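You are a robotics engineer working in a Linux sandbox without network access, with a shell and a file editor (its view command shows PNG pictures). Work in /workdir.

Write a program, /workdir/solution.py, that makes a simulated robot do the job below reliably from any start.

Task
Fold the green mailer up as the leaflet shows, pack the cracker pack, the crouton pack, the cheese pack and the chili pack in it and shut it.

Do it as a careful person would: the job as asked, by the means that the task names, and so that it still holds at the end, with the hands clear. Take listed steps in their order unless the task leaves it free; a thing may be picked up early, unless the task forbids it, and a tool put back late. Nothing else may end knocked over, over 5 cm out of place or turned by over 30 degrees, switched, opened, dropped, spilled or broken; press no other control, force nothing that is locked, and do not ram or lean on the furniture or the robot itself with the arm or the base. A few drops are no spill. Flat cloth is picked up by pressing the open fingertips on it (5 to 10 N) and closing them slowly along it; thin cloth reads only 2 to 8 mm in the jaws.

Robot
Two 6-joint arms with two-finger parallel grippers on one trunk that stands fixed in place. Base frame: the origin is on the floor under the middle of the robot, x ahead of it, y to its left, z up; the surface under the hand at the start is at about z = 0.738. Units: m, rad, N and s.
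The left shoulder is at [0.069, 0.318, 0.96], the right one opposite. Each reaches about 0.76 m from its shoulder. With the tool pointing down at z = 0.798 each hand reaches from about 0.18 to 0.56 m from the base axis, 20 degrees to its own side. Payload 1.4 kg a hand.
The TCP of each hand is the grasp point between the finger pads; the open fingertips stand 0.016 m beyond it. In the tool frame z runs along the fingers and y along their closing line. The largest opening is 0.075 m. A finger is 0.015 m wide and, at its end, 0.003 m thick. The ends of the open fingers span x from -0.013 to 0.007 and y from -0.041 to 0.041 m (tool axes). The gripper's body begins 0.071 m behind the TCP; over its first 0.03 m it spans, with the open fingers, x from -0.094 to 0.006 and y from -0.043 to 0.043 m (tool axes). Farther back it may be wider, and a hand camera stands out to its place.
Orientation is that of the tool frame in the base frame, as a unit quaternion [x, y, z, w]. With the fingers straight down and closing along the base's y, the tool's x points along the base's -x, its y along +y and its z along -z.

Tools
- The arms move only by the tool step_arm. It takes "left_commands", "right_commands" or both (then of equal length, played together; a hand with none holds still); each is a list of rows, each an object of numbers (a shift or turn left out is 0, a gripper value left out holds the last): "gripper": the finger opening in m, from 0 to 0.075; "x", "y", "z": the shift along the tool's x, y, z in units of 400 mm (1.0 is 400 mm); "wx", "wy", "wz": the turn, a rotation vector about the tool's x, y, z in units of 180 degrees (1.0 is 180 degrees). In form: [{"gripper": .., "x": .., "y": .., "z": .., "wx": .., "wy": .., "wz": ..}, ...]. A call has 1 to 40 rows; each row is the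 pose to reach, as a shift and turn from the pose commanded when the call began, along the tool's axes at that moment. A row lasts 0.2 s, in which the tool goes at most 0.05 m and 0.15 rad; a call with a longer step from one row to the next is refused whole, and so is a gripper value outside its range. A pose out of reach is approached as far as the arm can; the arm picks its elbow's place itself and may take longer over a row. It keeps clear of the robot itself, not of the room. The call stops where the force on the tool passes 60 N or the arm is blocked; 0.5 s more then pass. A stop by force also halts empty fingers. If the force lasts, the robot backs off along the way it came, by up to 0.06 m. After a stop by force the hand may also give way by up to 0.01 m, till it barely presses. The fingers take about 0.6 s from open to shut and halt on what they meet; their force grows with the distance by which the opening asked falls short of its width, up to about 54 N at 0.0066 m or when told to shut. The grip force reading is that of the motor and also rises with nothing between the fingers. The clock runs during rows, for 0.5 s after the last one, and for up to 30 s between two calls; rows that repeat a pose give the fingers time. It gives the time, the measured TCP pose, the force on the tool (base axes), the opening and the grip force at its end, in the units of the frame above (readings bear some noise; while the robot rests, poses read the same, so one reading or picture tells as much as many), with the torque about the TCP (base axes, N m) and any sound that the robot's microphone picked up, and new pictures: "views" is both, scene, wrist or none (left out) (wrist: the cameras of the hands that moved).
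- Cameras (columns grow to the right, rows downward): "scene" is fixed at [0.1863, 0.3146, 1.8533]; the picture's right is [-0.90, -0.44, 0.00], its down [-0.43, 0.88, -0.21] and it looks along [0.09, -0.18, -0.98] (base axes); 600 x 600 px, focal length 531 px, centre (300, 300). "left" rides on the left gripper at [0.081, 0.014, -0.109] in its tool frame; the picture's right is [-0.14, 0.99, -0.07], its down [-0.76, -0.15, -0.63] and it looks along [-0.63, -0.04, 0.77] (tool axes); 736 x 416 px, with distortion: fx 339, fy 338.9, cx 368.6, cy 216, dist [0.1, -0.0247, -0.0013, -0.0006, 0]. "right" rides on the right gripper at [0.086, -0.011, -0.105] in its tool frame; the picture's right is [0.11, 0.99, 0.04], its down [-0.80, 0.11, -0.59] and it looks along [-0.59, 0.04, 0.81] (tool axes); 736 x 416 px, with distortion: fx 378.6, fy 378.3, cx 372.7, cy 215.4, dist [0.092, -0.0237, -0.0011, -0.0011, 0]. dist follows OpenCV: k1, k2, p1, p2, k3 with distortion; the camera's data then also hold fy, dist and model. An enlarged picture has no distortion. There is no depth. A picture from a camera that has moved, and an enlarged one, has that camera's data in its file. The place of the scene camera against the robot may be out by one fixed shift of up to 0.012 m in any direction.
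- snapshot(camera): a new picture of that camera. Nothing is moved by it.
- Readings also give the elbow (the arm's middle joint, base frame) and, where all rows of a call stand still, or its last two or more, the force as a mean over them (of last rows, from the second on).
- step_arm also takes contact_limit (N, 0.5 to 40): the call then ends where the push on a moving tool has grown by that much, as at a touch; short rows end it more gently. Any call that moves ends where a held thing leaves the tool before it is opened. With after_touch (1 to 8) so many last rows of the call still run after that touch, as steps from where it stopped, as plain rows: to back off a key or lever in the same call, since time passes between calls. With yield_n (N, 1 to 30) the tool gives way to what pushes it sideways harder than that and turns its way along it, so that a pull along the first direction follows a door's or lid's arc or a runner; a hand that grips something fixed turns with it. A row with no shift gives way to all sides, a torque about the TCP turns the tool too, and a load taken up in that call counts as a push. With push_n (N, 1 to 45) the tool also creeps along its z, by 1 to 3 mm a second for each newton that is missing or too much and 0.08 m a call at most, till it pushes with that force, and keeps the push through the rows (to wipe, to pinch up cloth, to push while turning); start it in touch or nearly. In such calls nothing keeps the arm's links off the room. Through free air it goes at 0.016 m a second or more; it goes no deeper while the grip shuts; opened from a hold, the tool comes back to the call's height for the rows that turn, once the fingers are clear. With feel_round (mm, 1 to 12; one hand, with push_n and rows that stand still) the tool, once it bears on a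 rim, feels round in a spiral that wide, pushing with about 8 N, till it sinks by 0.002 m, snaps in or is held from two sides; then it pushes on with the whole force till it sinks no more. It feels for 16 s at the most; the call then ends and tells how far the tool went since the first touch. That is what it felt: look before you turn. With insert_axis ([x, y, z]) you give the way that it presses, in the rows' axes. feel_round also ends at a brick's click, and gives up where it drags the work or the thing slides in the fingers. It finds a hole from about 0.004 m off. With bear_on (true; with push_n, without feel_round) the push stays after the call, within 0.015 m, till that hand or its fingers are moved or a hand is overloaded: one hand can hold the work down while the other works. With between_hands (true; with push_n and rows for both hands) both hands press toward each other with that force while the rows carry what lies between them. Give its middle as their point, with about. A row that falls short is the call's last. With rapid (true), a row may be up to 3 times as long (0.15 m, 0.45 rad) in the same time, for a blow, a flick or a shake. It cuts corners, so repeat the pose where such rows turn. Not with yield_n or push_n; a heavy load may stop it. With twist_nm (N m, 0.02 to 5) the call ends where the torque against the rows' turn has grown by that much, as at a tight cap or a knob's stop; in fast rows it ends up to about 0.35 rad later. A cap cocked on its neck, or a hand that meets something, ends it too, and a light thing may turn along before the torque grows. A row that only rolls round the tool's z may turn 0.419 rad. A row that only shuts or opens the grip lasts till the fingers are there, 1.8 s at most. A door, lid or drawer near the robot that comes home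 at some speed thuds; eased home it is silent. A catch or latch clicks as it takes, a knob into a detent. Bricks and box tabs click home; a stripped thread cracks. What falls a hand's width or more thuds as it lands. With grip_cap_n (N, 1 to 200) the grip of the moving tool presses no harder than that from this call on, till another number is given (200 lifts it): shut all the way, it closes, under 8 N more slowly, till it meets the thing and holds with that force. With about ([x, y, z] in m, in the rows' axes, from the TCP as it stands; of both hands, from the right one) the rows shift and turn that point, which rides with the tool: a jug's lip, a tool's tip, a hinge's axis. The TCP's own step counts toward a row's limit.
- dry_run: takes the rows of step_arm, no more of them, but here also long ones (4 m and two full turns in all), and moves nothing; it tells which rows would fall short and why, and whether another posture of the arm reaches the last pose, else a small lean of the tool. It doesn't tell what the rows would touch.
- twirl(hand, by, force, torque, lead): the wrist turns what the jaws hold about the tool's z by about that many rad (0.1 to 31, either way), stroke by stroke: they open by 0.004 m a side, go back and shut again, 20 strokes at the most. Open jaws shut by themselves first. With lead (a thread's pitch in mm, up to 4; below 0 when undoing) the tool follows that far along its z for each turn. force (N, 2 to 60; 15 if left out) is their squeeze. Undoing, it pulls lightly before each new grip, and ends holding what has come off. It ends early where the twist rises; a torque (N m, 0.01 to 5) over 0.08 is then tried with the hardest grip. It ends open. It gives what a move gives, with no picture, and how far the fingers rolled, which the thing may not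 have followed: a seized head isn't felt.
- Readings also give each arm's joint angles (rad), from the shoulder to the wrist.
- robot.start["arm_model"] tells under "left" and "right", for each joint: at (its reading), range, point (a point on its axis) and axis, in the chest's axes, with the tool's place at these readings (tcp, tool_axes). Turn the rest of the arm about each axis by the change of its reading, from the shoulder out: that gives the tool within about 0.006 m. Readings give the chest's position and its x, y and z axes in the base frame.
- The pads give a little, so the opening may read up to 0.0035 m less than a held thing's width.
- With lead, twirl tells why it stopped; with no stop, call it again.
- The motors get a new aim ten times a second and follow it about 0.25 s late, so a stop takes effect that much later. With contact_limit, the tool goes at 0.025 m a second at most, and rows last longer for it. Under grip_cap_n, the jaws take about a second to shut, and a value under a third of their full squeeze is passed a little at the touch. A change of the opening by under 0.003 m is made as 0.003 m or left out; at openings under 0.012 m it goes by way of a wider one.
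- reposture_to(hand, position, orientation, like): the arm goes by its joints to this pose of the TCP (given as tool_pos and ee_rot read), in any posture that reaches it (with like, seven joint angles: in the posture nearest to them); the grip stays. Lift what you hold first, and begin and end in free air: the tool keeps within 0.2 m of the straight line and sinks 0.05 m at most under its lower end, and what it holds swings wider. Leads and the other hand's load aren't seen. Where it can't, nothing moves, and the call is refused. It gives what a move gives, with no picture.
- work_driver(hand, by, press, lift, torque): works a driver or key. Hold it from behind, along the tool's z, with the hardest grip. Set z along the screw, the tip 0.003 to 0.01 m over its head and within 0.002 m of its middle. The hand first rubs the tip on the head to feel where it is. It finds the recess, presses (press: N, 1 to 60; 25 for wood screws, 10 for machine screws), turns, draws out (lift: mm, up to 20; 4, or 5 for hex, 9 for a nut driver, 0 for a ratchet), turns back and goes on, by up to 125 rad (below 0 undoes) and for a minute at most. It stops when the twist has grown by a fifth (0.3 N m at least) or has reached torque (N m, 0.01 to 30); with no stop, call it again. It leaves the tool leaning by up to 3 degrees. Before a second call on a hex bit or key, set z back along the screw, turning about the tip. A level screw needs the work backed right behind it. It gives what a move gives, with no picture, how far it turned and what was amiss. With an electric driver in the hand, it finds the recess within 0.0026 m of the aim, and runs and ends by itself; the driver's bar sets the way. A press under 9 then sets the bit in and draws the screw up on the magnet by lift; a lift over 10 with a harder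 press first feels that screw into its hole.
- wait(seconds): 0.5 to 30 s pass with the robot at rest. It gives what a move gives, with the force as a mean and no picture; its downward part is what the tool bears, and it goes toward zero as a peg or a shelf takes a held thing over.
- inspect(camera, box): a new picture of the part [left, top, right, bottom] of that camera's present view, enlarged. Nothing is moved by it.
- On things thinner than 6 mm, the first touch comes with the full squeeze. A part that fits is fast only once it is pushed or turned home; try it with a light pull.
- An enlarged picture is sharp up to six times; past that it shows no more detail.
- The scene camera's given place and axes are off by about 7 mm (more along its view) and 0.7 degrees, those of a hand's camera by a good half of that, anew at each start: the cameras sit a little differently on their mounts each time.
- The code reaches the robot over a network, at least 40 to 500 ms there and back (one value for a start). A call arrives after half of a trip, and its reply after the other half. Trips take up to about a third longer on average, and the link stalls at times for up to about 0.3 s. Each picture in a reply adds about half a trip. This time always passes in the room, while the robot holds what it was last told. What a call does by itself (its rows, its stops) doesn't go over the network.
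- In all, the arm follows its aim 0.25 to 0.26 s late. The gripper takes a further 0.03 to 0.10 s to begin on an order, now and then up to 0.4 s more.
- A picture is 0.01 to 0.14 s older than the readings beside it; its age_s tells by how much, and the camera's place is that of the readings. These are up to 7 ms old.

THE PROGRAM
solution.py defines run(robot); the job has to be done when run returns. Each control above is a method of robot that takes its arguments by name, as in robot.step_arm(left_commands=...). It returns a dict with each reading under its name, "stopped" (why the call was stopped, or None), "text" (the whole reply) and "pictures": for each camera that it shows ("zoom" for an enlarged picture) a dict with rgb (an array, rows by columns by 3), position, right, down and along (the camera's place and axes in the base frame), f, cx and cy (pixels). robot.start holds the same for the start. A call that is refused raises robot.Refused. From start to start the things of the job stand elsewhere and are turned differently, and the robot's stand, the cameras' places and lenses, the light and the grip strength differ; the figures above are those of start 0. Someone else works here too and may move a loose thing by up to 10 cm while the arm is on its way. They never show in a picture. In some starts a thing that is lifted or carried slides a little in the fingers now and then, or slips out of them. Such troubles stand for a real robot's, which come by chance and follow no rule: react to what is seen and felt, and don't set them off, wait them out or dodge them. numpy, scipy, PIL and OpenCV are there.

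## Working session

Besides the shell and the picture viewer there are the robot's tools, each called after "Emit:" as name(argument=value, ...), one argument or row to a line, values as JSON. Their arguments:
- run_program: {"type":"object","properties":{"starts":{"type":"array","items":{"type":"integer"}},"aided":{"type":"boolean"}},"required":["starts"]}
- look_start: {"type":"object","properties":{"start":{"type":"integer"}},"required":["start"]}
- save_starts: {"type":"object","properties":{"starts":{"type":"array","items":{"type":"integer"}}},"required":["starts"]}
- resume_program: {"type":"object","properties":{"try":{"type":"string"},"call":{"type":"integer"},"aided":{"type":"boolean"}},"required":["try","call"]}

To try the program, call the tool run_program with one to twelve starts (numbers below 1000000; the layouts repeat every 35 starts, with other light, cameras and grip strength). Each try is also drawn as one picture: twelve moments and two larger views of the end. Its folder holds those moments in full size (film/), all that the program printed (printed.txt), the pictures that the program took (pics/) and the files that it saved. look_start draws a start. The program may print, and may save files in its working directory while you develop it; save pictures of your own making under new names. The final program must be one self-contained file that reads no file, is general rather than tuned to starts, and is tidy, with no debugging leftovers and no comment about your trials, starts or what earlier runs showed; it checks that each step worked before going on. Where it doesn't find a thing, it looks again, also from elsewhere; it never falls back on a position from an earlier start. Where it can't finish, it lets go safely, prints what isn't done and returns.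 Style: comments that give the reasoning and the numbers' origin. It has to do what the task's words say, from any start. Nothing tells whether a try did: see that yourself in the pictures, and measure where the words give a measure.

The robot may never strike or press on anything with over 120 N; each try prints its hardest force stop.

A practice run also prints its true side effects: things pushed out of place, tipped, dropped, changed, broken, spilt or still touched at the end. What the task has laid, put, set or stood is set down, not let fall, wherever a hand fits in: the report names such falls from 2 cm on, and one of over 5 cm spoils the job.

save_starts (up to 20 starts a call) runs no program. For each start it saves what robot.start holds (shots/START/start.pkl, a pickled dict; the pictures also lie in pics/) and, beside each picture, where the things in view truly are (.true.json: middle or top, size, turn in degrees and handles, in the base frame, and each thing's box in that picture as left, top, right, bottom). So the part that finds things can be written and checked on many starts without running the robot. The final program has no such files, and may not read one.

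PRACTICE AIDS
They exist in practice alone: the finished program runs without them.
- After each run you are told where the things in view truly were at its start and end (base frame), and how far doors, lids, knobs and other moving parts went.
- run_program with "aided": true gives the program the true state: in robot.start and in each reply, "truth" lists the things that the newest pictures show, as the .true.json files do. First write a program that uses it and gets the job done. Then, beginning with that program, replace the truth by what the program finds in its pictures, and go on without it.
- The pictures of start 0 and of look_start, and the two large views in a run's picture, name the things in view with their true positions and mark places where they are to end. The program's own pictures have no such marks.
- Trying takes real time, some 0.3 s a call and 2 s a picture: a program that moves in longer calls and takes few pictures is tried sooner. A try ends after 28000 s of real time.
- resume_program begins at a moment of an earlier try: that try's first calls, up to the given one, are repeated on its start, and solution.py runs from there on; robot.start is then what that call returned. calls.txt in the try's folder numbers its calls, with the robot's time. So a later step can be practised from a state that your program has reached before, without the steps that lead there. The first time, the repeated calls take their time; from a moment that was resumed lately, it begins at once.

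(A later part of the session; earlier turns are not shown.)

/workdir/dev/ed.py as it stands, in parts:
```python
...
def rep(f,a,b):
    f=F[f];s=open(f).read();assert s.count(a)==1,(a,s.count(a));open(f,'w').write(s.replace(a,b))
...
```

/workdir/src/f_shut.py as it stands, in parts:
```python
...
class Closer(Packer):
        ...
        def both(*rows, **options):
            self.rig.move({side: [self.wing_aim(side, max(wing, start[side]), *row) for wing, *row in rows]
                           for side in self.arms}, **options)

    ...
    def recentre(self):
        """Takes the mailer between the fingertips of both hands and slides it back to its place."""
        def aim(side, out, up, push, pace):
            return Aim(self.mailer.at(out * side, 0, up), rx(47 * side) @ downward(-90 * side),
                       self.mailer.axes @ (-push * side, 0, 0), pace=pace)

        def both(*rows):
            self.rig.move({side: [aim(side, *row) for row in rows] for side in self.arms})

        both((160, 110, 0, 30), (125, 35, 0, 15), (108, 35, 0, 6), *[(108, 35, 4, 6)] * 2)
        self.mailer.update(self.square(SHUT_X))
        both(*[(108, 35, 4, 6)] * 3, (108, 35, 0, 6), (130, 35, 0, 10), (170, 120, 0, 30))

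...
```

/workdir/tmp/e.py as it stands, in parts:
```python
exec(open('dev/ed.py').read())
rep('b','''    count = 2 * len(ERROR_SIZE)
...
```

```bash
cd /workdir && cat > tmp/e1.py <<'EOF'
exec(open('dev/ed.py').read())
rep('f','self.mailer.axes @ (-push * side, 0, 0), pace=pace)','self.mailer.axes @ (-push * side, 0, push / 8), pace=pace)')
rep('f','*[(108, 35, 4, 6)] * 2)','*[(108, 35, 6, 6)] * 2)')
rep('f','both(*[(108, 35, 4, 6)] * 3,','both(*[(108, 35, 6, 6)] * 3,')
EOF
python3 tmp/e1.py && python3 dev/build.py full && cat src/c_setup.py
```

```text
# ---------------------------------------------------------------- getting ready

CAMERA = np.array([83.0, 0.0, -123.0])           # of a hand: tool axes, from the tip
SIGHT = 30.0       # the angle from the fingers' line at which it sees best between them
PEEK = (22, 0, -85)                              # from a grip to where it sees all that is gripped
NOMINAL_TABLE = 738.0
WORK_X = 395       # of the middle of the floor: there the arms have most room for every fold
CHEST = 160        # how far the robot's chest reaches ahead
LEAST_X = 338      # any nearer, a hand hardly fits between the chest and the flat front wall
PACK_GRIP = 1.5    # ample for a thin carton of a few grams, which 10 N would crush
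# The ways to hold a pack, the best first: how far the hand leans to its camera's side, and
# whether it grips the ends. Leaning farther, the camera or the fingers' slope meets the table.
ANY_HOLD = tuple(product((20, 10, 30, 0, 38, -15, 45, -28), (False, True)))


def plan_pushes(blank, goal, table, barred):
    """A few pushes on its edges that bring the flat blank to the goal: (point, way, poses).

    A fingertip slides on the board as easily as the board on the table, so it can't be dragged.
    Pushed slowly, its middle (60 mm toward the lid) goes along the force, and it turns by the
    force's lever over the square of its radius of gyration (150 mm). Places are complex here."""
    def pose_of(thing):
        return complex(*thing.at(0, 60, 0)[:2]), np.exp(1j * np.radians(thing["yaw"]))

    def miss(place, spin):
        cramped = np.maximum(min(LEAST_X, goal["x"]) - (place - 60j * spin).real, 0)
        return np.hypot(abs(place - end), 170 * np.angle(spin / end_spin)) + 4 * cramped

    edges = [(233.8, 180), (233.8 + 50j, 180), (205 + 59.5j, -90), (205 - 59.5j, 90),
             (159.5 + 95j, 180), (159.5 - 95j, 180), (30 - 126.4j, 90), (85 - 126.4j, 90),
             (146 + 205j, 180), (87.7 + 278j, 180), (45 + 309.6j, -90)]
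    edges += [(-np.conj(point), 180 - normal) for point, normal in edges]
    points, ways = np.array([(point - 60j, np.exp(1j * np.radians(normal + slant)))
                             for point, normal in edges for slant in (-14, 0, 14)
                             if all(abs(point - complex(*bar[:2])) > 1 for bar in barred)]).T[..., None]
    curl = (np.conj(points) * ways).imag / 150 ** 2 + 1e-9
    spins = np.exp(1j * curl * np.r_[0:40:8, 40:161:15] / abs(ways + 1j * curl * points))
    shifts = ways * (spins - 1) / (1j * curl)
    hull = cv2.convexHull(np.float32(CORNERS[:, :2]))[:, 0] @ (1, 1j) - 60j
    ahead = np.exp(-1j * np.radians(table.yaw))
    (end, end_spin), start = pose_of(goal), pose_of(blank)
    # It may come up to the leaflet, as closely as the map tells, or stay as near as it is.
    limit = max(table.leaflet + CELL, ((start[0] + start[1] * hull) * ahead).real.max() + 1)
    beam, best = [(*start, [])], (miss(*start), [])
    for depth in range(1, 7):
        place, spin = np.array([state[:2] for state in beam]).T[..., None, None]
        place, spin = place + spin * shifts, spin * spins
        finger = place + spin * (points - 12 * ways)
        depth_of = (finger * ahead).real
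        allowed = ((finger.real > CHEST + 70) & (depth_of < table.leaflet - 60)
                   & ((place * ahead).real > table.edge + 70)
                   & (((place[..., None] + spin[..., None] * hull) * ahead).real.max(-1) < limit))
        # All through a push, one arm reaches the finger's place, either on the table or off it.
        allowed = np.any([np.logical_and.accumulate(
            allowed & ground & (abs(abs(finger - shoulder) - 392) < 182), -1)
            for shoulder in (60 + 300j, 60 - 300j)
            for ground in (depth_of > table.edge + 15, depth_of < table.edge - 35)], 0)
        misses = np.where(allowed, miss(place, spin), np.inf)
        misses[..., 0] = np.inf
        order = np.argsort(misses, None)[:np.isfinite(misses).sum()]
        if not len(order):
            break
        kinds = (np.round(place / 20) + 1000 * np.round(np.angle(spin) / 0.1)).flat[order]
        kept = order[np.sort(np.unique(kinds, return_index=True)[1])[:150]]
        beam = [(place[b, k, n], spin[b, k, n], beam[b][2] + [(k, place[b, k, :n + 1], spin[b, k, :n + 1])])
                for b, k, n in zip(*np.unravel_index(kept, misses.shape))]
        # One more push has to gain 7 mm, and a miss of 8 mm is as good as none.
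        best = min(best, (max(miss(*beam[0][:2]), 8) + 7 * depth, beam[0][2]), key=lambda plan: plan[0])
    return [(np.array([points[k, 0].real, points[k, 0].imag + 60, 0]),
             np.array([ways[k, 0].real, ways[k, 0].imag, 0]),
             [blank.but(dict(x=p.real, y=p.imag, yaw=np.angle(s, deg=True)))
              for p, s in zip(places - 60j * turns, turns)]) for k, places, turns in best[1]]


class Bench:
    """The robot at its table: looking, calibrating, and moving the blank and the packs about."""

    def __init__(self, robot):
        self.rig = Rig(robot)
        self.arms = self.rig.arms
        self.mailer = Mailer(x=400, z=NOMINAL_TABLE, yaw=-90)    # only where to look at first
        self.table, self.batches, self.packs = None, [], []
        self.goal = None               # the flat blank as it is to lie for folding
        self.load = None               # the hand that holds a pack, and the aim it took it up at

    def outlook(self, side, target=None, y=None):
        """The hand's place out of the way, from which its camera looks at the target."""
        target = self.mailer.at(0, 0, 30) if target is None else target
        camera = np.array([190.0, -265.0 * side if y is None else y, self.mailer["z"] + 310])
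        ray = target - camera
        lean = np.clip(np.degrees(np.arctan2(np.hypot(*ray[:2]), -ray[2])) - SIGHT, 8, 60)
        axes = rz(np.clip(heading(ray), -80, 80)) @ ry(-lean) @ downward(180)
        return Aim(camera - axes @ CAMERA, axes, grip=75, swing=True, pace=40)

    def withdraw(self, target=None, sides=(LEFT, RIGHT)):
        self.rig.move({side: [self.outlook(side, target)] * 2 for side in sides})
        for side in sides:
            self.rig.anchor(side)

    def lookout(self, side, bearing):
        """A high place from which the hand's camera sweeps the table at a bearing outward."""
        axes = rz(-side * bearing) @ downward(180)
        tip = self.arms[side].shoulder - 215 * axes[:, 0] + 20 * UP
        return Aim(tip, axes, grip=75, swing=True, pace=40)

    def locate_blank(self):
        """Finds the flat blank anew, with whichever camera shows it."""
        for side, bearing in ((0, 0), (LEFT, -35), (RIGHT, -35), (LEFT, 15), (RIGHT, 15)):
            if side:
                self.rig.move({side: [self.lookout(side, bearing)], -side: [self.lookout(-side, 15)]})
            view = self.rig.view(side) if side else self.rig.overview()
            blank = find_blank(view, self.mailer["z"])
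            if blank:
                self.mailer = blank.fitted([view], STANCE)
                return
        raise Trouble("the flat mailer is nowhere to be seen")

    def sighting_places(self, side, count):
        """Places from which the hand's camera sees the blank, in postures far apart."""
        arm, dice, aims = self.arms[side], np.random.default_rng(len(self.batches)), []
        bearing = heading(self.mailer.at(0, 0, 0) - arm.shoulder)
        for lean, tilt, roll, x, y, reach in dice.uniform((-10, -45, -95, -50, 0, 250),
                                                          (40, 45, 95, 50, 90, 420), (600, 6)):
            axes = rz(bearing) @ ry(-lean) @ rx(tilt) @ downward(180 + roll)
            ray = axes @ (-sin(SIGHT), 0, cos(SIGHT))
            camera = self.mailer.at(x, y, 0) - reach * ray
            aim = Aim(camera - axes @ CAMERA, axes, grip=75, swing=True, pace=40)
            wrist = aim.tip - axes @ WRIST_TO_TIP
            # Well over the table, and clear of the leaflet, the robot's chest and the other arm.
            if (ray[2] < -0.62 and aim.tip[2] > self.mailer["z"] + 90 and arm.margin(aim) > 0.1
                    and all(200 < p[0] < 580 and side * p[1] < 190 for p in (aim.tip, camera, wrist))):
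                aims.append(aim)
        postures = np.array([arm.command(aim) for aim in aims]) * (2, 2, 1.5, 1.5, 1.5, 0.7)
        chosen = [0]
        while len(chosen) < count:
            chosen.append(np.linalg.norm(postures[:, None] - postures[chosen], axis=-1).min(1).argmax())
        return [aims[i] for i in sorted(chosen, key=lambda i: postures[i, 5])]

    def calibrate(self, count):
        """Learns both arms' errors from pictures of the flat blank, which it also locates."""
        for _ in range(3):
            views = []
            for side in (LEFT, RIGHT):
                self.rig.go(-side, self.lookout(-side, 45))
                for aim in self.sighting_places(side, count) + [self.outlook(side)]:
                    self.rig.go(side, aim, aim)
                    views.append(self.rig.view(side))
            self.rig.go(RIGHT, self.lookout(RIGHT, 15))
            # The fits are made twice: the second starts so near that it can't go astray.
            for _ in range(2):
                sightings = [(view, sight_blank(view, self.mailer)) for view in views]
                batch = [(view, *seen) for view, seen in sightings if seen]
                if batch:
                    self.mailer = calibrate(list(self.arms.values()), self.batches + [batch])
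            batch = [(view, place, axes) for view, place, axes in batch
                     if np.linalg.norm(self.mailer.local(view.position + view.axes @ place)) < 4]
            # They disagree if someone has moved the blank meanwhile.
            if len(batch) >= 0.8 * len(views):
                self.batches.append(batch)
                return views
            self.locate_blank()
        raise Trouble("the hands' cameras don't agree on where the mailer lies")

    def survey(self):
        """Calibrates the arms and maps the table."""
        self.rig.move({side: [self.lookout(side, 15)] for side in self.arms})
        for side in self.arms:
            self.rig.anchor(side)
        self.locate_blank()
        self.table = Table(self.calibrate(7) + self.sweep(), self.mailer)
        self.packs = self.table.packs
        self.take_stock()

    def sweep(self):
        """Views of the whole table."""
        views = []
        for bearings in ((55, -45), (15, -10), (-25, 25)):
            self.rig.move({side: [self.lookout(side, bearing)] * 2
                           for side, bearing in zip((LEFT, RIGHT), bearings)})
            views += [self.rig.view(side) for side in self.arms]
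        self.withdraw(np.array([550, 0, self.mailer["z"]]))
        return views + [self.rig.view(side) for side in self.arms] + [self.rig.overview()]

    # ------------------------------------------------------------ laying the blank out

    def workplace(self):
        """Where the blank is best folded: between the arms, its lid away from them."""
        table, options = self.table, []
        for x in range(300, 530, 5):
            for y in range(-60, 61, 10):
                for yaw in range(-125, -54, 5):
                    blank = self.mailer.but(dict(x=x, y=y, yaw=yaw))
                    ahead = blank.at(0, 0, 0) @ table.ahead + CORNERS @ (table.ahead @ blank.axes)
                    # The blank keeps off the leaflet and the chest, and its walls lie on the
                    # table where they are held down.
                    gap = table.leaflet - ahead.max()
                    lacks = [-gap, (12 - gap) / 10, (LEAST_X - x) / 2]
                    lacks += [table.edge - blank.at(side * a, b, 0) @ table.ahead
                              for side in (LEFT, RIGHT) for a, b in ((0, -122), (100, -80), (235, 0))]
                    options.append((20 * np.maximum(lacks, 0).sum() + abs(x - WORK_X) + 1.5 * abs(y)
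                                    + 6 * abs(yaw + 90), len(options), blank))
        return min(options)[2]

    def nudge_blank(self, point, way, poses):
        """Pushes the blank's edge at this point with a fingertip, so that it takes the poses."""
        def path(side, bearing, lean):
            aims = []
            for pose, back in [(poses[0], 16)] + [(pose, 3) for pose in poses]:
                tip = pose.at(*(point - back * way))
                tip -= 12 * UP * (tip @ self.table.ahead < self.table.edge - 15)   # an overhang droops
                out = heading(tip - self.arms[side].shoulder)
                axes = rz(out) @ ry(-lean) @ rz(-out) @ pose.axes @ downward(heading(way) + bearing)
                aims.append(Aim(tip, axes, pose.axes @ way * 1.2 * bool(aims) - 2 * UP, pace=9))
            arm, body = self.arms[side], np.vstack(hand_shape(0, 0)[2:])
            nearest = min((aim.tip + body @ aim.axes.T)[:, 0].min() for aim in aims)
            room = min(arm.margin(*aims), (nearest - CHEST - 10) / 150, 0.15)
            digging = max(abs(arm.digging(aim, poses[0].axes @ way)) for aim in (aims[0], aims[-1]))
            return min(room, 5 * room) - 0.3 * digging ** 2 - abs(lean) / 600, side, aims

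        # Any side of the fingers may lead but their sloping one, which would ride up.
        _, side, aims = max((path(side, bearing, lean) for side in self.arms for lean in range(-20, 21, 10)
                             for bearing in (90, -90, 45, -45, 0)), key=lambda option: option[0])
        self.rig.go(-side, self.lookout(-side, 15))
        self.come_down(side, aims[0], aims[0])
        # Where the table comes sooner than expected, the fingers would bear on it too hard.
        early = max(self.arms[side].place()[0][2] - aims[0].tip[2] - 1.5, 0)
        aims = [aim.shifted(early * UP) for aim in aims]
        # Friction holds the tip back by 20 mm or so; it catches up as it is eased off the table.
        self.rig.go(side, *aims, aims[-1].shifted(9 * UP, pace=1.2))
        self.lift_off(side, 70 * UP)

    def come_down(self, side, *aims, height=90):
        """Brings the hand over the first aim, where the fingers take their opening, and on."""
        self.rig.go(side, aims[0].shifted(height * UP, force=0 * UP, swing=True, pace=40))
        self.rig.go(side, *[aims[0].shifted(10 * UP, force=0 * UP, pace=25)] * 2)
        self.rig.settle(side)
        return self.rig.go(side, *aims)

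    def lift_off(self, side, by):
        """Takes the force off where the hand stands, so that it flicks nothing, and leaves."""
        arm = self.arms[side]
        eased = Aim(*arm.place(), grip=arm.aim.grip, pace=10)
        self.rig.go(side, eased, eased.shifted(by * 0.2), eased.shifted(by, pace=30))

    def find_again(self):
        """Updates the flat blank's pose."""
        self.withdraw(self.mailer.at(0, 40, 0))
        views = [self.rig.view(side) for side in self.arms]
        guesses = [self.mailer] + [find_blank(view, self.mailer["z"]) for view in views]
        self.mailer = min((guess.fitted(views, STANCE) for guess in guesses if guess),
< truncated 5 characters >                     key=lambda blank: blank.mismatch(views))

    def lay_out(self):
        """Clears the workplace of packs and slides the blank there."""
        self.goal, barred = self.workplace(), []
        for _ in range(20):
            before, pushes = self.mailer, plan_pushes(self.mailer, self.goal, self.table, barred)
            if self.clear_way([pose for push in pushes for pose in push[2]] + [self.goal],
                              pushes[0][2] if pushes else [self.mailer]):
                self.find_again()
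            elif pushes and len(barred) < 4:
                point, _, poses = pushes[0]
                self.nudge_blank(*pushes[0])
                self.find_again()
                # A push that comes to nothing isn't tried again.
                gone, meant = (np.linalg.norm(pose.at(*point) - before.at(*point))
                               for pose in (self.mailer, poses[-1]))
                if gone < meant / 4:
                    barred.append(point)
            else:
                break
        self.calibrate(5)

    # ------------------------------------------------------------ handling the packs

    def in_tray(self, pack):
        x, y, _ = self.mailer.local(pack.at(0, 0, 0))
        return self.mailer["front wall"] > 0 and abs(x) < 110 and abs(y) < 70

    def grasps(self, pack, side, holds):
        """The aims for the best of these holds that the hand can take, its tips 5 mm off the ground.

        The jaws open 75 mm, so they clear the ends of a pack of up to 67."""
        def possible(aim):
            tips = [aim.tip + end * (aim.grip / 2 + 2) * aim.axes[:, 1] for end in (-1, 1)]
            return (self.arms[side].margin(aim, aim.shifted(60 * UP), aim.shifted(aim.axes @ PEEK)) > 0.1
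                    and (aim.tip + aim.axes @ CAMERA)[0] > CHEST + 40
                    and not any(self.mailer.in_way_of(aim.shifted(up * UP)) for up in (0, 40, 80))
                    and not any(other.covers(tip, 3) for tip in tips
                                for other in self.packs if other is not pack))

        for lean, endwise in holds:
            opening = min(pack["length" if endwise else "width"] + 12, 75) if self.in_tray(pack) else 75
            aims = [pack.aim((0, 0, 5 + BOARD * self.in_tray(pack)),
                             rz(end + 90 * endwise) @ ry(lean) @ downward(0), grip=opening)
                    for end in (0, 180) if pack["length"] < 67 or not endwise or len(holds) == 1]
            if any(map(possible, aims)):
                return list(filter(possible, aims))
        return []

    def nearer_arm(self, pack):
        return LEFT if pack["y"] > 0 else RIGHT

    def reach_for(self, side, tip, **more):
        """An aim at this point with the fingers as steep as the arm's reach lets them be."""
        arm = self.arms[side]
        for lean in range(10, 66, 5):
            aim = Aim(tip, rz(heading(tip - arm.shoulder)) @ ry(-lean) @ downward(180 + side * 80), **more)
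            if arm.margin(aim) > 0.05:
                break
        return aim

    def sight_pack(self, pack, side):
        """Updates the pack from the hand's present view; False if that doesn't show it."""
        others = [other for other in self.packs if other is not pack]
        found = packs_in(self.rig.view(side), pack["z"], [other for other in others if other["stowed"]])
        found = [seen for seen in found if distance(seen, pack) < 160
                 and all(distance(seen, other) > 35 for other in others if not other["stowed"])]
        if found:
            seen = min(found, key=lambda seen: distance(seen, pack))
            # One that is partly hidden seems smaller, and may seem turned.
            if pack["whole"] and (pack["length"] > seen["length"] + 6 or pack["width"] > seen["width"] + 5):
                seen = dict(x=seen["x"], y=seen["y"], yaw=pack["yaw"] + wrap(
                    seen["yaw"] - pack["yaw"], 90 if seen["length"] < pack["width"] + 8 else 180))
            pack.update(seen, whole=pack["whole"] or seen["whole"])
        return bool(found)

    def stray_packs(self, known):
        """Searches the whole table for packs other than the known ones."""
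        views, strays = self.sweep(), []
        # Single views tell apart what merges in the map; the leaflet's pictures don't count.
        singles = [seen for view in views if view.arm for seen in packs_in(view, self.mailer["z"])
                   if seen.pop("whole") and seen.at(0, 0, 0) @ self.table.ahead < self.table.leaflet]
        for seen in Table(views, self.mailer).packs + singles:
            if (85 < distance(seen, self.mailer) < PACK_RANGE
                    and all(distance(seen, pack) > 45 for pack in known + strays)):
                strays.append(seen)
        return strays

    def approach(self, pack, side, holds):
        """Looks at the pack from over it, or else from farther off. False if it isn't seen."""
        if self.arms[-side].aim.tip[2] < pack["z"] + 150:
            self.withdraw(sides=[-side])
        grasps = self.grasps(pack, side, holds) or self.grasps(pack, side, ANY_HOLD)
        # From a hand that leans far to its camera's side, the pack's top shows only its gloss.
        for aim in [aim for aim in grasps if aim.axes[2, 0] > -sin(25)] + [
                self.reach_for(side, pack.at(0, 0, PACK_HEIGHT), grip=75)]:
            over = aim.shifted(aim.axes @ PEEK)
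            while self.mailer.in_way_of(over.shifted(-15 * UP)) or over.tip[2] < pack["z"] + 60:
                over = over.shifted(15 * UP)
            self.rig.go(side, replace(over, swing=True), over)
            if self.sight_pack(pack, side):
                return True
        self.withdraw(pack.at(0, 0, 0), [side])
        return self.sight_pack(pack, side)

    def shove(self, pack, side):
        """Slides a pack that can't be gripped where it lies toward free table in easy reach."""
        arm, options = self.arms[side], []
        for bearing in range(0, 360, 30):
            # The leaning fingers are laid over its edge, which they hook.
            way = pack.axes @ rz(bearing)[:, 0]
            rim = min(np.array([pack["length"], pack["width"]]) / 2 / np.abs(way @ pack.axes + 1e-6)[:2])
            hook = pack.at(0, 0, PACK_HEIGHT - 6) - (rim + 14) * way
            aims = [self.reach_for(side, hook + 30 * UP, swing=True, pace=20),
                    self.reach_for(side, hook, force=-1.5 * UP, pace=6),
                    self.reach_for(side, hook + 90 * way, force=way - 1.5 * UP, pace=8)]
            spots = pack.at(0, 0, 0) + np.outer((25, 50, 75), way)
            lacks = [45 - self.table.clearance([self.mailer], spots), 50 - self.table.room(spots)]
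            lacks += [2 * (95 - np.linalg.norm(spots - other.at(0, 0, 0), axis=1))
                      for other in self.packs if other is not pack]
            cost = (np.linalg.norm((spots[-1] - arm.shoulder)[:2] - (360, 0))
                    + 2 * np.maximum(lacks, 0).sum() + 1000 * max(-arm.margin(*aims), 0)
                    + 500 * sum(map(self.mailer.in_way_of, aims)))
            options.append((cost, bearing, aims))
        self.rig.go(side, *min(options)[2])
        self.lift_off(side, 70 * UP)

    def clasp(self, side, span):
        """Closes the jaws on a pack of about this span; tells whether they found it.

        They move by 3 mm at the least, which may add 10 N whatever their cap. So they open and
        close in turn, 1 mm farther each time, till they feel the pack. Asked to close by 4.5 mm,
        they make two such steps or one of 4 mm, so they never go more than 6."""
        def jaws(opening):
            self.rig.go(side, *[replace(arm.aim, grip=opening)] * 3, grip_cap_n=PACK_GRIP + 0.5)

        arm, size, felt = self.arms[side], min(span + 4, 69), 0
        while size > span - 10:
            jaws(size + 6)
            jaws(arm.width - (4.5 if arm.width > size + 5.5 else 3))
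            if arm.squeeze + felt > PACK_GRIP:      # a soft pack gives way, so two strokes count
                return True
            size, felt = min(size - 0.1, arm.width - 1), min(arm.squeeze, PACK_GRIP / 2)
        return False

    def holds(self, side):
        return self.arms[side].squeeze > PACK_GRIP / 3

    def pick(self, pack, holds=ANY_HOLD):
        """Takes the pack up; returns the hand's side, and its aim in the pack's own frame."""
        in_vain, looks = [], 0
        for _ in range(16):
            side, before = self.nearer_arm(pack), copy(pack)
            arm = self.arms[side]
            if not self.approach(pack, side, holds):
                strays = self.stray_packs([other for other in self.packs if other is not pack])
                if not strays:
                    raise Trouble("a pack is no longer to be seen")
                in_vain.append(before)
                found = min(strays, key=lambda seen: (sum(distance(seen, spot) < 30 for spot in in_vain),
                                                      distance(seen, pack)))
                pack.update({name: found[name] for name in STANCE})
                continue
            grasps = self.grasps(pack, side, holds)
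            if not grasps and self.grasps(pack, side, ANY_HOLD):
                self.set_aside(pack, [self.mailer])
                continue
            # Seen from right over the grip, the arm's errors cancel; so it looks up to three times.
            moved = distance(pack, before) > 15 or abs(wrap(pack["yaw"] - before["yaw"], 180)) > 15
            looks = (looks + 1) % 3 * moved
            if looks:
                continue
            if not grasps:
                if self.in_tray(pack):
                    break
                self.shove(pack, side)
                continue
            grasp = max(grasps, key=lambda aim: np.trace(aim.axes.T @ arm.aim.axes))
            hold = Aim(pack.local(grasp.tip), pack.axes.T @ grasp.axes)
            self.rig.go(side, grasp.shifted(60 * UP, swing=True), *[grasp.shifted(24 * UP, pace=20)] * 2)
            self.rig.settle(side)
            self.rig.go(side, replace(grasp, pace=10), grasp)
            # A finger that has come down on the pack stands 12 mm too high. One that bears on the
            # ground is eased, or its friction would be taken for the pack.
            lag = arm.place()[0][2] - grasp.tip[2]
            if 2 < lag < 8:
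                self.rig.go(side, grasp.shifted(lag * UP))
            if lag < 8 and self.clasp(side, np.abs(hold.axes[:2, 1]) @ (pack["length"], pack["width"])):
                self.load, arm.lost_at = (side, arm.aim), None
                if self.carry(pack, side, arm.aim.shifted(15 * UP, pace=15)) and self.holds(side):
                    return side, hold
            self.load = None
            self.rig.go(side, *[replace(arm.aim, grip=grasp.grip)] * 2, grasp.shifted(45 * UP))
        raise Trouble("a pack won't be picked up")

    def carry(self, pack, side, *aims):
        """Leads the held pack along. False if it slips out; it is then to be sought there.

        So light a grip may read as none, so the robot must have noticed the loss, too."""
        arm = self.arms[side]
        self.rig.go(side, *[replace(aim, grip=arm.aim.grip) for aim in aims])
        if arm.lost_at is not None and not self.holds(side):
            pack["x"], pack["y"], _ = arm.lost_at
            self.load = None
        return self.load is not None

    def set_down(self, side, aim, opening, height=8):
        """Lowers the held pack toward this aim till it bears on something, and lets go.

        A free hand lags by up to 3 mm; 5 mm of lag are about 1 N more on the pack."""
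        arm = self.arms[side]
        for up in range(height, -9, -4):
            self.rig.go(side, aim.shifted(up * UP, grip=arm.aim.grip, pace=12))
            if arm.place()[0][2] > arm.aim.tip[2] + 5:
                break
        self.rig.go(side, arm.aim.shifted(3 * UP, grip=opening))
        self.load = None
        self.rig.go(side, arm.aim, arm.aim.shifted(32 * UP, pace=10))

    def set_aside(self, pack, route):
        """Moves the pack to free table in easy reach, well off these poses of the mailer."""
        side, hold = self.pick(pack)
        arm, grid = self.arms[side], self.table.grid
        reach = np.linalg.norm((grid - arm.shoulder)[..., :2], axis=-1)
        lacks = [(120 - self.table.clearance(route, grid)) / 2, 60 - self.table.room(grid),
                 reach - 500, 290 - reach, 320 - grid[..., 0]]
        lacks += [110 - np.linalg.norm(grid - other.at(0, 0, 0), axis=-1)
                  for other in self.packs if other is not pack]
        remote = np.linalg.norm(grid[..., :2] - (420, -330 * side), axis=-1)
        spots = grid.reshape(-1, 3)[np.argsort(40 * np.maximum(lacks, 0).sum(0) + remote, None)]
        # It is carried over the other packs, and over the tray's walls if it lay near them.
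        height = 85 if self.mailer["front wall"] and distance(pack, self.mailer) < 200 else 35
        for spot, roll in product(spots[:3000], (0, 40, -40, 80, -80)):
            pack.update(x=spot[0], y=spot[1],
                        yaw=heading(arm.shoulder - spot) + roll - heading(hold.axes[:, 0]))
            aim = pack.aim(hold.tip, hold.axes)
            if arm.margin(aim, aim.shifted(90 * UP)) > 0.15:
                break
        pack["moves"] += 1
        if self.carry(pack, side, self.load[1].shifted(height * UP),
                      aim.shifted(height * UP, swing=True, pace=25), aim.shifted(20 * UP)):
            self.set_down(side, aim, 75)
        self.rig.go(side, aim.shifted(90 * UP, grip=75))

    def take_stock(self):
        """Looks from near at what seem to be packs, which tells whether they are, and their sizes.

        The nearest to the mailer come first, so that the hands keep off the other things."""
        sure = []
        for _ in range(3):
            for pack in sorted(self.packs[len(sure):], key=partial(distance, self.mailer)):
                side = self.nearer_arm(pack)
                for _ in range(3):
                    seen = self.approach(pack, side, ANY_HOLD)
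                    if pack["whole"] or not seen:
                        break
                self.withdraw(sides=[side])
                sure += [pack] * seen
                if len(sure) == 4:
                    self.packs = sure
                    return
            self.packs = sure + self.stray_packs(sure)
        raise Trouble("there aren't four packs to be seen")

    def clear_way(self, route, next_poses):
        """Sets the packs that lie near the blank's next poses aside, off all its route.

        Tells whether there were any."""
        near = [pack for pack in self.packs
                if pack["moves"] < 3 and self.table.clearance(next_poses, pack.at(0, 0, 0)) < 75]
        for pack in sorted(near, key=lambda pack: pack["x"]):
            self.set_aside(pack, route)
        return bool(near)
```

Emit:
run_program(
  starts=[140,143,144,145,147,148,149,150,151,152,153,157],
  aided=true,
)

```text
start 140: the program ran to its end; ended at 1542 s after 818 calls; force stops 0; side effects: none; picture: runs/108_start140/film.png
truly, at the start (base frame, m): green mailer middle [0.286, 0.143, 0.739], turned -90.0 degrees; cracker pack middle [0.243, 0.603, 0.747], turned -112.0 degrees; green mailer inside top [0.29, 0.143, 0.741], turned -90.0 degrees; crouton pack middle [0.355, -0.247, 0.747], turned -5.0 degrees; cheese pack middle [0.346, 0.575, 0.746], turned -138.0 degrees; chili pack middle [0.416, -0.067, 0.746], turned -116.0 degrees; green mailer right outer wall middle [0.287, 0.008, 0.739], turned to 0.0 degrees (shut 90.0, open 0.0); green mailer right wall top middle [0.287, -0.027, 0.739], turned to 0.0 degrees (shut 90.0, open 0.0); green mailer right front ear middle [0.193, 0.014, 0.739], turned to -0.0 degrees (shut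 90.0, open 0.0); green mailer right inner wall middle [0.287, -0.061, 0.739], turned to 0.0 degrees (shut 90.0, open 0.0); green mailer left inner wall middle [0.286, 0.347, 0.739], turned to 0.0 degrees (shut 90.0, open 0.0); green mailer right back ear middle [0.381, 0.015, 0.739], turned to 0.0 degrees (shut 90.0, open 0.0); green mailer front wall middle [0.191, 0.142, 0.739], turned to 0.0 degrees (shut 90.0, open 0.0); green mailer left wall top middle [0.286, 0.313, 0.739], turned to 0.0 degrees (shut 90.0, open 0.0); green mailer back wall middle [0.382, 0.143, 0.739], turned to -0.0 degrees (shut 90.0, open 0.0); green mailer left outer wall middle [0.286, 0.278, 0.739], turned to 0.0 degrees (shut 90.0, open 0.0)
truly, at the end (base frame, m): green mailer middle [0.452, 0.003, 0.739], turned -92.0 degrees; green mailer right wall top middle [0.449, -0.097, 0.802], turned to 90.0 degrees (shut 90.0, open 0.0); green mailer left wall top middle [0.455, 0.103, 0.802], turned to 90.5 degrees (shut 90.0, open 0.0); green mailer right lid wing middle [0.449, -0.09, 0.777], turned to 89.0 degrees (shut 90.0, open 0.0); green mailer right outer wall middle [0.449, -0.101, 0.771], turned to 89.6 degrees (shut 90.0, open 0.0); green mailer right inner wall middle [0.449, -0.094, 0.771], turned to 89.4 degrees (shut 90.0, open 0.0); green mailer left lid wing middle [0.455, 0.095, 0.777], turned to 89.0 degrees (shut 90.0, open 0.0); green mailer left outer wall middle [0.455, 0.106, 0.771], turned to 89.6 degrees (shut 90.0, open 0.0); green mailer left inner wall middle [0.455, 0.099, 0.771], turned to 88.9 degrees (shut 90.0, open 0.0); green mailer front wall middle [0.388, 0.005, 0.771], turned to 89.4 degrees (shut 90.0, open 0.0); green mailer tuck flap middle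 [0.391, 0.005, 0.77], turned to 88.2 degrees (shut 90.0, open 0.0); green mailer lid middle [0.453, 0.003, 0.8], turned to 91.3 degrees (shut 90.0, open 0.0); green mailer back wall middle [0.515, 0.001, 0.771], turned to 90.8 degrees (shut 90.0, open 0.0)
truly, parts that move: green mailer right outer wall turns from 90 (shut) to 0 (open) degrees: 0 at the start, 0 to 90.4 on the way, 89.6 at the end; green mailer right wall top turns from 90 (shut) to 0 (open) degrees: 0 at the start, 0 to 98.9 on the way, 90 at the end; green mailer right front ear turns from 90 (shut) to 0 (open) degrees: -0 at the start, -2.4 to 161 on the way, 89.6 at the end; green mailer right inner wall turns from 90 (shut) to 0 (open) degrees: 0 at the start, 0 to 110.6 on the way, 89.4 at the end; green mailer left inner wall turns from 90 (shut) to 0 (open) degrees: 0 at the start, 0 to 109.5 on the way, 88.9 at the end; green mailer right back ear turns from 90 (shut) to 0 (open) degrees: 0 at the start, 0 to 153.8 on the way, 89.6 at the end; green mailer front wall turns from 90 (shut) to 0 (open) degrees: 0 at the start, 0 to 135.6 on the way, 89.4 at the end; green mailer left wall top turns from 90 (shut) to 0 (open) degrees: 0 at the start, 0 to 99.1 on the way, 90.5 at the end

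start 143: the program ran to its end; ended at 1423 s after 803 calls; force stops 0; side effects: none; picture: runs/108_start143/film.png
truly, at the start (base frame, m): green mailer middle [0.469, 0.107, 0.741], turned -72.0 degrees; cracker pack middle [0.674, 0.51, 0.749], turned 86.0 degrees; green mailer inside top [0.473, 0.108, 0.742], turned -72.0 degrees; crouton pack middle [0.458, 0.436, 0.749], turned -21.0 degrees; cheese pack middle [0.515, -0.216, 0.748], turned 59.0 degrees; chili pack middle [0.656, -0.097, 0.747], turned -171.0 degrees; dome lid middle [0.367, 0.714, 0.748], turned 103.0 degrees; wooden taster spoon middle [0.243, 0.801, 0.788], turned -78.0 degrees; wooden taster spoon middle [0.232, 0.85, 0.788], turned -78.0 degrees; dome lid middle [0.482, 0.755, 0.748], turned 119.0 degrees; spoon holder middle [0.227, 0.875, 0.75], turned -78.0 degrees; wooden taster spoon middle [0.222, 0.9, 0.788], turned -78.0 degrees; green mailer left inner wall middle [0.407, 0.301, 0.741], turned to 0.0 degrees (shut 90.0, open 0.0); green mailer left wall top middle [0.417, 0.269, 0.741], turned to 0.0 degrees (shut 90.0, open 0.0); wooden taster spoon middle [0.212, 0.949, 0.788], turned -78.0 degrees; green mailer left outer wall middle [0.428, 0.235, 0.741], turned to 0.0 degrees (shut 90.0, open 0.0)
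truly, at the end (base frame, m): green mailer middle [0.45, 0.0, 0.741], turned -92.0 degrees; green mailer right wall top middle [0.447, -0.1, 0.804], turned to 93.0 degrees (shut 90.0, open 0.0); green mailer left wall top middle [0.454, 0.1, 0.804], turned to 91.0 degrees (shut 90.0, open 0.0); green mailer right lid wing middle [0.447, -0.092, 0.778], turned to 89.0 degrees (shut 90.0, open 0.0); green mailer right outer wall middle [0.446, -0.103, 0.773], turned to 89.6 degrees (shut 90.0, open 0.0); green mailer right inner wall middle [0.447, -0.096, 0.772], turned to 86.3 degrees (shut 90.0, open 0.0); green mailer left lid wing middle [0.454, 0.092, 0.778], turned to 89.0 degrees (shut 90.0, open 0.0); green mailer left outer wall middle [0.454, 0.103, 0.773], turned to 89.6 degrees (shut 90.0, open 0.0); green mailer left inner wall middle [0.454, 0.096, 0.773], turned to 88.4 degrees (shut 90.0, open 0.0); green mailer front wall middle [0.386, 0.002, 0.772], turned to 89.4 degrees (shut 90.0, open 0.0); green mailer tuck flap middle [0.389, 0.002, 0.771], turned to 88.2 degrees (shut 90.0, open 0.0); green mailer lid middle [0.451, 0.0, 0.801], turned to 91.4 degrees (shut 90.0, open 0.0); green mailer back wall middle [0.514, -0.002, 0.772], turned to 90.8 degrees (shut 90.0, open 0.0)
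truly, parts that move: green mailer left inner wall turns from 90 (shut) to 0 (open) degrees: 0 at the start, 0 to 110.3 on the way, 88.4 at the end; green mailer left wall top turns from 90 (shut) to 0 (open) degrees: 0 at the start, 0 to 99.1 on the way, 91 at the end; green mailer left outer wall turns from 90 (shut) to 0 (open) degrees: 0 at the start, 0 to 90.4 on the way, 89.6 at the end; green mailer left front ear turns from 90 (shut) to 0 (open) degrees: -0 at the start, -0.1 to 162.3 on the way, 89.6 at the end; green mailer left back ear turns from 90 (shut) to 0 (open) degrees: 0 at the start, 0 to 159.2 on the way, 89.6 at the end; green mailer front wall turns from 90 (shut) to 0 (open) degrees: 0 at the start, 0 to 134.1 on the way, 89.4 at the end; green mailer right front ear turns from 90 (shut) to 0 (open) degrees: -0 at the start, -0.1 to 163.1 on the way, 89.6 at the end; green mailer left lid wing turns from 90 (shut) to 0 (open) degrees: 0 at the start, 0 to 94.3 on the way, 89 at the end

start 144: the program ran to its end; ended at 1583 s after 890 calls; force stops 0; side effects: none; picture: runs/108_start144/film.png
truly, at the start (base frame, m): green mailer middle [0.41, 0.116, 0.737], turned -57.0 degrees; cracker pack middle [0.313, 0.424, 0.745], turned -170.0 degrees; green mailer inside top [0.414, 0.118, 0.739], turned -57.0 degrees; crouton pack middle [0.514, 0.482, 0.745], turned 63.0 degrees; cheese pack middle [0.313, -0.141, 0.745], turned -96.0 degrees; chili pack middle [0.396, -0.28, 0.744], turned 52.0 degrees; green mailer left wall top middle [0.317, 0.258, 0.737], turned to 0.0 degrees (shut 90.0, open 0.0); green mailer left inner wall middle [0.298, 0.287, 0.737], turned to 0.0 degrees (shut 90.0, open 0.0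); green mailer left outer wall middle [0.336, 0.229, 0.737], turned to 0.0 degrees (shut 90.0, open 0.0); green mailer left front ear middle [0.261, 0.172, 0.737], turned to -0.0 degrees (shut 90.0, open 0.0); green mailer front wall middle [0.331, 0.064, 0.737], turned to 0.0 degrees (shut 90.0, open 0.0); green mailer left back ear middle [0.419, 0.275, 0.737], turned to 0.0 degrees (shut 90.0, open 0.0); green mailer right front ear middle [0.402, -0.043, 0.737], turned to -0.0 degrees (shut 90.0, open 0.0); green mailer back wall middle [0.49, 0.168, 0.737], turned to -0.0 degrees (shut 90.0, open 0.0); green mailer right outer wall middle [0.484, 0.003, 0.737], turned to 0.0 degrees (shut 90.0, open 0.0); green mailer left lid wing middle [0.507, 0.317, 0.737], turned to 0.0 degrees (shut 90.0, open 0.0)
truly, at the end (base frame, m): green mailer middle [0.449, -0.014, 0.737], turned -97.0 degrees; green mailer right wall top middle [0.437, -0.113, 0.8], turned to 90.9 degrees (shut 90.0, open 0.0); green mailer right lid wing middle [0.438, -0.106, 0.774], turned to 89.0 degrees (shut 90.0, open 0.0); green mailer right outer wall middle [0.437, -0.117, 0.769], turned to 89.6 degrees (shut 90.0, open 0.0); green mailer right inner wall middle [0.438, -0.11, 0.769], turned to 88.4 degrees (shut 90.0, open 0.0); green mailer left wall top middle [0.461, 0.086, 0.8], turned to 90.8 degrees (shut 90.0, open 0.0); green mailer front wall middle [0.385, -0.006, 0.768], turned to 89.3 degrees (shut 90.0, open 0.0); green mailer left lid wing middle [0.46, 0.078, 0.774], turned to 89.0 degrees (shut 90.0, open 0.0); green mailer tuck flap middle [0.388, -0.007, 0.767], turned to 88.3 degrees (shut 90.0, open 0.0); green mailer left outer wall middle [0.461, 0.089, 0.769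], turned to 89.6 degrees (shut 90.0, open 0.0); green mailer left inner wall middle [0.46, 0.082, 0.769], turned to 88.6 degrees (shut 90.0, open 0.0); green mailer lid middle [0.45, -0.014, 0.798], turned to 91.3 degrees (shut 90.0, open 0.0); green mailer back wall middle [0.512, -0.021, 0.769], turned to 90.8 degrees (shut 90.0, open 0.0)
truly, parts that move: green mailer left wall top turns from 90 (shut) to 0 (open) degrees: 0 at the start, 0 to 98.6 on the way, 90.8 at the end; green mailer left inner wall turns from 90 (shut) to 0 (open) degrees: 0 at the start, 0 to 108.9 on the way, 88.6 at the end; green mailer left outer wall turns from 90 (shut) to 0 (open) degrees: 0 at the start, 0 to 90.4 on the way, 89.6 at the end; green mailer left front ear turns from 90 (shut) to 0 (open) degrees: -0 at the start, -0 to 163.6 on the way, 89.6 at the end; green mailer front wall turns from 90 (shut) to 0 (open) degrees: 0 at the start, 0 to 131.8 on the way, 89.3 at the end; green mailer left back ear turns from 90 (shut) to 0 (open) degrees: 0 at the start, 0 to 155.1 on the way, 89.6 at the end; green mailer right front ear turns from 90 (shut) to 0 (open) degrees: -0 at the start, -0 to 158.3 on the way, 89.6 at the end; green mailer back wall turns from 90 (shut) to 0 (open) degrees: -0 at the start, -0.2 to 91.3 on the way, 90.8 at the end

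start 145: the program ran to its end; ended at 1540 s after 903 calls; force stops 0; side effects: none; picture: runs/108_start145/film.png
truly, at the start (base frame, m): green mailer middle [0.409, -0.003, 0.748], turned -145.0 degrees; cracker pack middle [0.459, 0.279, 0.756], turned -115.0 degrees; green mailer inside top [0.412, -0.006, 0.75], turned -145.0 degrees; crouton pack middle [0.389, -0.349, 0.756], turned 139.0 degrees; cheese pack middle [0.233, -0.315, 0.755], turned -144.0 degrees; chili pack middle [0.659, 0.294, 0.754], turned 107.0 degrees; green mailer right wall top middle [0.27, -0.099, 0.748], turned to 0.0 degrees (shut 90.0, open 0.0); green mailer right back ear middle [0.357, -0.153, 0.748], turned to 0.0 degrees (shut 90.0, open 0.0); green mailer right outer wall middle [0.298, -0.079, 0.748], turned to 0.0 degrees (shut 90.0, open 0.0); green mailer front wall middle [0.355, 0.076, 0.748], turned to 0.0 degrees (shut 90.0, open 0.0); green mailer right inner wall middle [0.241, -0.119, 0.748], turned to 0.0 degrees (shut 90.0, open 0.0); green mailer right front ear middle [0.25, 0.002, 0.748], turned to -0.0 degrees (shut 90.0, open 0.0); green mailer right lid wing middle [0.423, -0.225, 0.748], turned to 0.0 degrees (shut 90.0, open 0.0); green mailer left front ear middle [0.462, 0.148, 0.748], turned to -0.0 degrees (shut 90.0, open 0.0); green mailer back wall middle [0.464, -0.082, 0.748], turned to -0.0 degrees (shut 90.0, open 0.0); green mailer lid middle [0.517, -0.159, 0.748], turned to -0.0 degrees (shut 90.0, open 0.0)
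truly, at the end (base frame, m): green mailer middle [0.459, -0.007, 0.748], turned -97.0 degrees; green mailer right wall top middle [0.447, -0.107, 0.811], turned to 91.5 degrees (shut 90.0, open 0.0); green mailer right lid wing middle [0.448, -0.099, 0.785], turned to 89.0 degrees (shut 90.0, open 0.0); green mailer right outer wall middle [0.446, -0.11, 0.78], turned to 89.6 degrees (shut 90.0, open 0.0); green mailer right inner wall middle [0.447, -0.103, 0.78], turned to 87.8 degrees (shut 90.0, open 0.0); green mailer left wall top middle [0.471, 0.092, 0.811], turned to 90.9 degrees (shut 90.0, open 0.0); green mailer left lid wing middle [0.47, 0.085, 0.785], turned to 89.0 degrees (shut 90.0, open 0.0); green mailer front wall middle [0.395, 0.001, 0.779], turned to 89.2 degrees (shut 90.0, open 0.0); green mailer left outer wall middle [0.472, 0.096, 0.78], turned to 89.6 degrees (shut 90.0, open 0.0); green mailer left inner wall middle [0.471, 0.088, 0.78], turned to 88.4 degrees (shut 90.0, open 0.0); green mailer tuck flap middle [0.398, 0.0, 0.778], turned to 88.6 degrees (shut 90.0, open 0.0); green mailer lid middle [0.459, -0.007, 0.809], turned to 91.0 degrees (shut 90.0, open 0.0); green mailer back wall middle [0.522, -0.015, 0.78], turned to 91.1 degrees (shut 90.0, open 0.0)
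truly, parts that move: green mailer right wall top turns from 90 (shut) to 0 (open) degrees: 0 at the start, 0 to 98.7 on the way, 91.5 at the end; green mailer right back ear turns from 90 (shut) to 0 (open) degrees: 0 at the start, 0 to 153.4 on the way, 89.6 at the end; green mailer right outer wall turns from 90 (shut) to 0 (open) degrees: 0 at the start, 0 to 90.4 on the way, 89.6 at the end; green mailer front wall turns from 90 (shut) to 0 (open) degrees: 0 at the start, 0 to 134.9 on the way, 89.2 at the end; green mailer right inner wall turns from 90 (shut) to 0 (open) degrees: 0 at the start, 0 to 108.8 on the way, 87.8 at the end; green mailer right front ear turns from 90 (shut) to 0 (open) degrees: -0 at the start, -1.3 to 162.2 on the way, 89.6 at the end; green mailer right lid wing turns from 90 (shut) to 0 (open) degrees: 0 at the start, 0 to 95.9 on the way, 89 at the end; green mailer left front ear turns from 90 (shut) to 0 (open) degrees: -0 at the start, -1.3 to 163.1 on the way, 89.6 at the end

start 147: the program ran to its end; ended at 1822 s after 822 calls; force stops 0; side effects: none; picture: runs/108_start147/film.png
truly, at the start (base frame, m): green mailer middle [0.343, 0.227, 0.733], turned -67.0 degrees; cracker pack middle [0.202, 0.55, 0.741], turned 14.0 degrees; green mailer inside top [0.347, 0.229, 0.735], turned -67.0 degrees; crouton pack middle [0.59, -0.014, 0.741], turned -62.0 degrees; cheese pack middle [0.442, 0.56, 0.741], turned -60.0 degrees; chili pack middle [0.425, -0.139, 0.739], turned 126.0 degrees; green mailer left inner wall middle [0.263, 0.415, 0.733], turned to 0.0 degrees (shut 90.0, open 0.0); green mailer left wall top middle [0.277, 0.384, 0.733], turned to 0.0 degrees (shut 90.0, open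 0.0); green mailer left outer wall middle [0.29, 0.352, 0.733], turned to 0.0 degrees (shut 90.0, open 0.0); green mailer left back ear middle [0.38, 0.383, 0.733], turned to 0.0 degrees (shut 90.0, open 0.0); green mailer left front ear middle [0.206, 0.309, 0.733], turned to -0.0 degrees (shut 90.0, open 0.0); green mailer left lid wing middle [0.474, 0.408, 0.733], turned to 0.0 degrees (shut 90.0, open 0.0); green mailer back wall middle [0.431, 0.265, 0.733], turned to -0.0 degrees (shut 90.0, open 0.0); green mailer front wall middle [0.256, 0.19, 0.733], turned to 0.0 degrees (shut 90.0, open 0.0); green mailer lid middle [0.518, 0.301, 0.733], turned to -0.0 degrees (shut 90.0, open 0.0); green mailer tuck flap middle [0.601, 0.337, 0.733], turned to -0.0 degrees (shut 90.0, open 0.0)
truly, at the end (base frame, m): green mailer middle [0.459, 0.005, 0.733], turned -92.0 degrees; green mailer right wall top middle [0.455, -0.095, 0.796], turned to 93.4 degrees (shut 90.0, open 0.0); green mailer left wall top middle [0.463, 0.105, 0.796], turned to 91.4 degrees (shut 90.0, open 0.0); green mailer right lid wing middle [0.455, -0.088, 0.77], turned to 89.0 degrees (shut 90.0, open 0.0); green mailer right outer wall middle [0.455, -0.099, 0.765], turned to 89.6 degrees (shut 90.0, open 0.0); green mailer left lid wing middle [0.462, 0.097, 0.77], turned to 89.0 degrees (shut 90.0, open 0.0); green mailer right inner wall middle [0.455, -0.092, 0.765], turned to 85.9 degrees (shut 90.0, open 0.0); green mailer left outer wall middle [0.463, 0.108, 0.765], turned to 89.6 degrees (shut 90.0, open 0.0); green mailer left inner wall middle [0.463, 0.101, 0.765], turned to 88.0 degrees (shut 90.0, open 0.0); green mailer front wall middle [0.394, 0.007, 0.764], turned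 to 89.2 degrees (shut 90.0, open 0.0); green mailer tuck flap middle [0.397, 0.007, 0.763], turned to 88.7 degrees (shut 90.0, open 0.0); green mailer lid middle [0.459, 0.005, 0.794], turned to 90.9 degrees (shut 90.0, open 0.0); green mailer back wall middle [0.522, 0.002, 0.765], turned to 91.2 degrees (shut 90.0, open 0.0)
truly, parts that move: green mailer left inner wall turns from 90 (shut) to 0 (open) degrees: 0 at the start, 0 to 107.4 on the way, 88 at the end; green mailer left wall top turns from 90 (shut) to 0 (open) degrees: 0 at the start, 0 to 99.1 on the way, 91.4 at the end; green mailer left outer wall turns from 90 (shut) to 0 (open) degrees: 0 at the start, 0 to 90.4 on the way, 89.6 at the end; green mailer left back ear turns from 90 (shut) to 0 (open) degrees: 0 at the start, 0 to 155.1 on the way, 89.6 at the end; green mailer left front ear turns from 90 (shut) to 0 (open) degrees: -0 at the start, -1.6 to 160.7 on the way, 89.6 at the end; green mailer left lid wing turns from 90 (shut) to 0 (open) degrees: 0 at the start, -0.3 to 95 on the way, 89 at the end; green mailer back wall turns from 90 (shut) to 0 (open) degrees: -0 at the start, -0.3 to 91.3 on the way, 91.2 at the end; green mailer front wall turns from 90 (shut) to 0 (open) degrees: 0 at the start, 0 to 135.1 on the way, 89.2 at the end

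start 148: the program ran to its end; ended at 1862 s after 826 calls; force stops 0; side effects: none; picture: runs/108_start148/film.png
truly, at the start (base frame, m): green mailer middle [0.374, 0.178, 0.75], turned -50.0 degrees; cracker pack middle [0.361, -0.101, 0.757], turned 89.0 degrees; green mailer inside top [0.377, 0.18, 0.751], turned -50.0 degrees; crouton pack middle [0.461, 0.555, 0.757], turned -126.0 degrees; cheese pack middle [0.566, 0.522, 0.757], turned -176.0 degrees; chili pack middle [0.421, -0.282, 0.757], turned 89.0 degrees; green mailer left outer wall middle [0.287, 0.281, 0.75], turned to 0.0 degrees (shut 90.0, open 0.0); green mailer left wall top middle [0.265, 0.308, 0.75], turned to 0.0 degrees (shut 90.0, open 0.0); green mailer left inner wall middle [0.243, 0.334, 0.75], turned to 0.0 degrees (shut 90.0, open 0.0); green mailer left front ear middle [0.219, 0.216, 0.75], turned to -0.0 degrees (shut 90.0, open 0.0); green mailer left back ear middle [0.363, 0.337, 0.75], turned to 0.0 degrees (shut 90.0, open 0.0); green mailer front wall middle [0.301, 0.116, 0.75], turned to 0.0 degrees (shut 90.0, open 0.0); green mailer back wall middle [0.447, 0.239, 0.75], turned to -0.0 degrees (shut 90.0, open 0.0); green mailer left lid wing middle [0.446, 0.389, 0.75], turned to 0.0 degrees (shut 90.0, open 0.0); green mailer lid middle [0.519, 0.299, 0.75], turned to -0.0 degrees (shut 90.0, open 0.0); green mailer right outer wall middle [0.461, 0.074, 0.75], turned to 0.0 degrees (shut 90.0, open 0.0)
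truly, at the end (base frame, m): green mailer middle [0.461, 0.0, 0.75], turned -89.0 degrees; green mailer left wall top middle [0.459, 0.1, 0.813], turned to 90.3 degrees (shut 90.0, open 0.0); green mailer right wall top middle [0.463, -0.1, 0.813], turned to 91.7 degrees (shut 90.0, open 0.0); green mailer left lid wing middle [0.46, 0.093, 0.787], turned to 89.0 degrees (shut 90.0, open 0.0); green mailer left outer wall middle [0.459, 0.104, 0.782], turned to 89.6 degrees (shut 90.0, open 0.0); green mailer left inner wall middle [0.459, 0.097, 0.782], turned to 89.0 degrees (shut 90.0, open 0.0); green mailer right lid wing middle [0.463, -0.092, 0.787], turned to 89.0 degrees (shut 90.0, open 0.0); green mailer right outer wall middle [0.463, -0.103, 0.782], turned to 89.6 degrees (shut 90.0, open 0.0); green mailer right inner wall middle [0.463, -0.096, 0.782], turned to 87.6 degrees (shut 90.0, open 0.0); green mailer front wall middle [0.397, -0.001, 0.781], turned to 89.4 degrees (shut 90.0, open 0.0); green mailer tuck flap middle [0.4, -0.001, 0.78], turned to 88.1 degrees (shut 90.0, open 0.0); green mailer lid middle [0.462, 0.0, 0.81], turned to 91.5 degrees (shut 90.0, open 0.0); green mailer back wall middle [0.525, 0.001, 0.781], turned to 90.6 degrees (shut 90.0, open 0.0)
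truly, parts that move: green mailer left outer wall turns from 90 (shut) to 0 (open) degrees: 0 at the start, 0 to 91 on the way, 89.6 at the end; green mailer left wall top turns from 90 (shut) to 0 (open) degrees: 0 at the start, 0 to 91.8 on the way, 90.3 at the end; green mailer left inner wall turns from 90 (shut) to 0 (open) degrees: 0 at the start, 0 to 111.9 on the way, 89 at the end; green mailer left front ear turns from 90 (shut) to 0 (open) degrees: -0 at the start, -3.6 to 163.9 on the way, 89.6 at the end; green mailer left back ear turns from 90 (shut) to 0 (open) degrees: 0 at the start, 0 to 157.5 on the way, 89.6 at the end; green mailer front wall turns from 90 (shut) to 0 (open) degrees: 0 at the start, 0 to 136.4 on the way, 89.4 at the end; green mailer back wall turns from 90 (shut) to 0 (open) degrees: -0 at the start, -0.4 to 91.3 on the way, 90.6 at the end; green mailer left lid wing turns from 90 (shut) to 0 (open) degrees: 0 at the start, 0 to 95.7 on the way, 89 at the end

start 149: the program ran to its end; ended at 1565 s after 907 calls; force stops 0; side effects: none; picture: runs/108_start149/film.png
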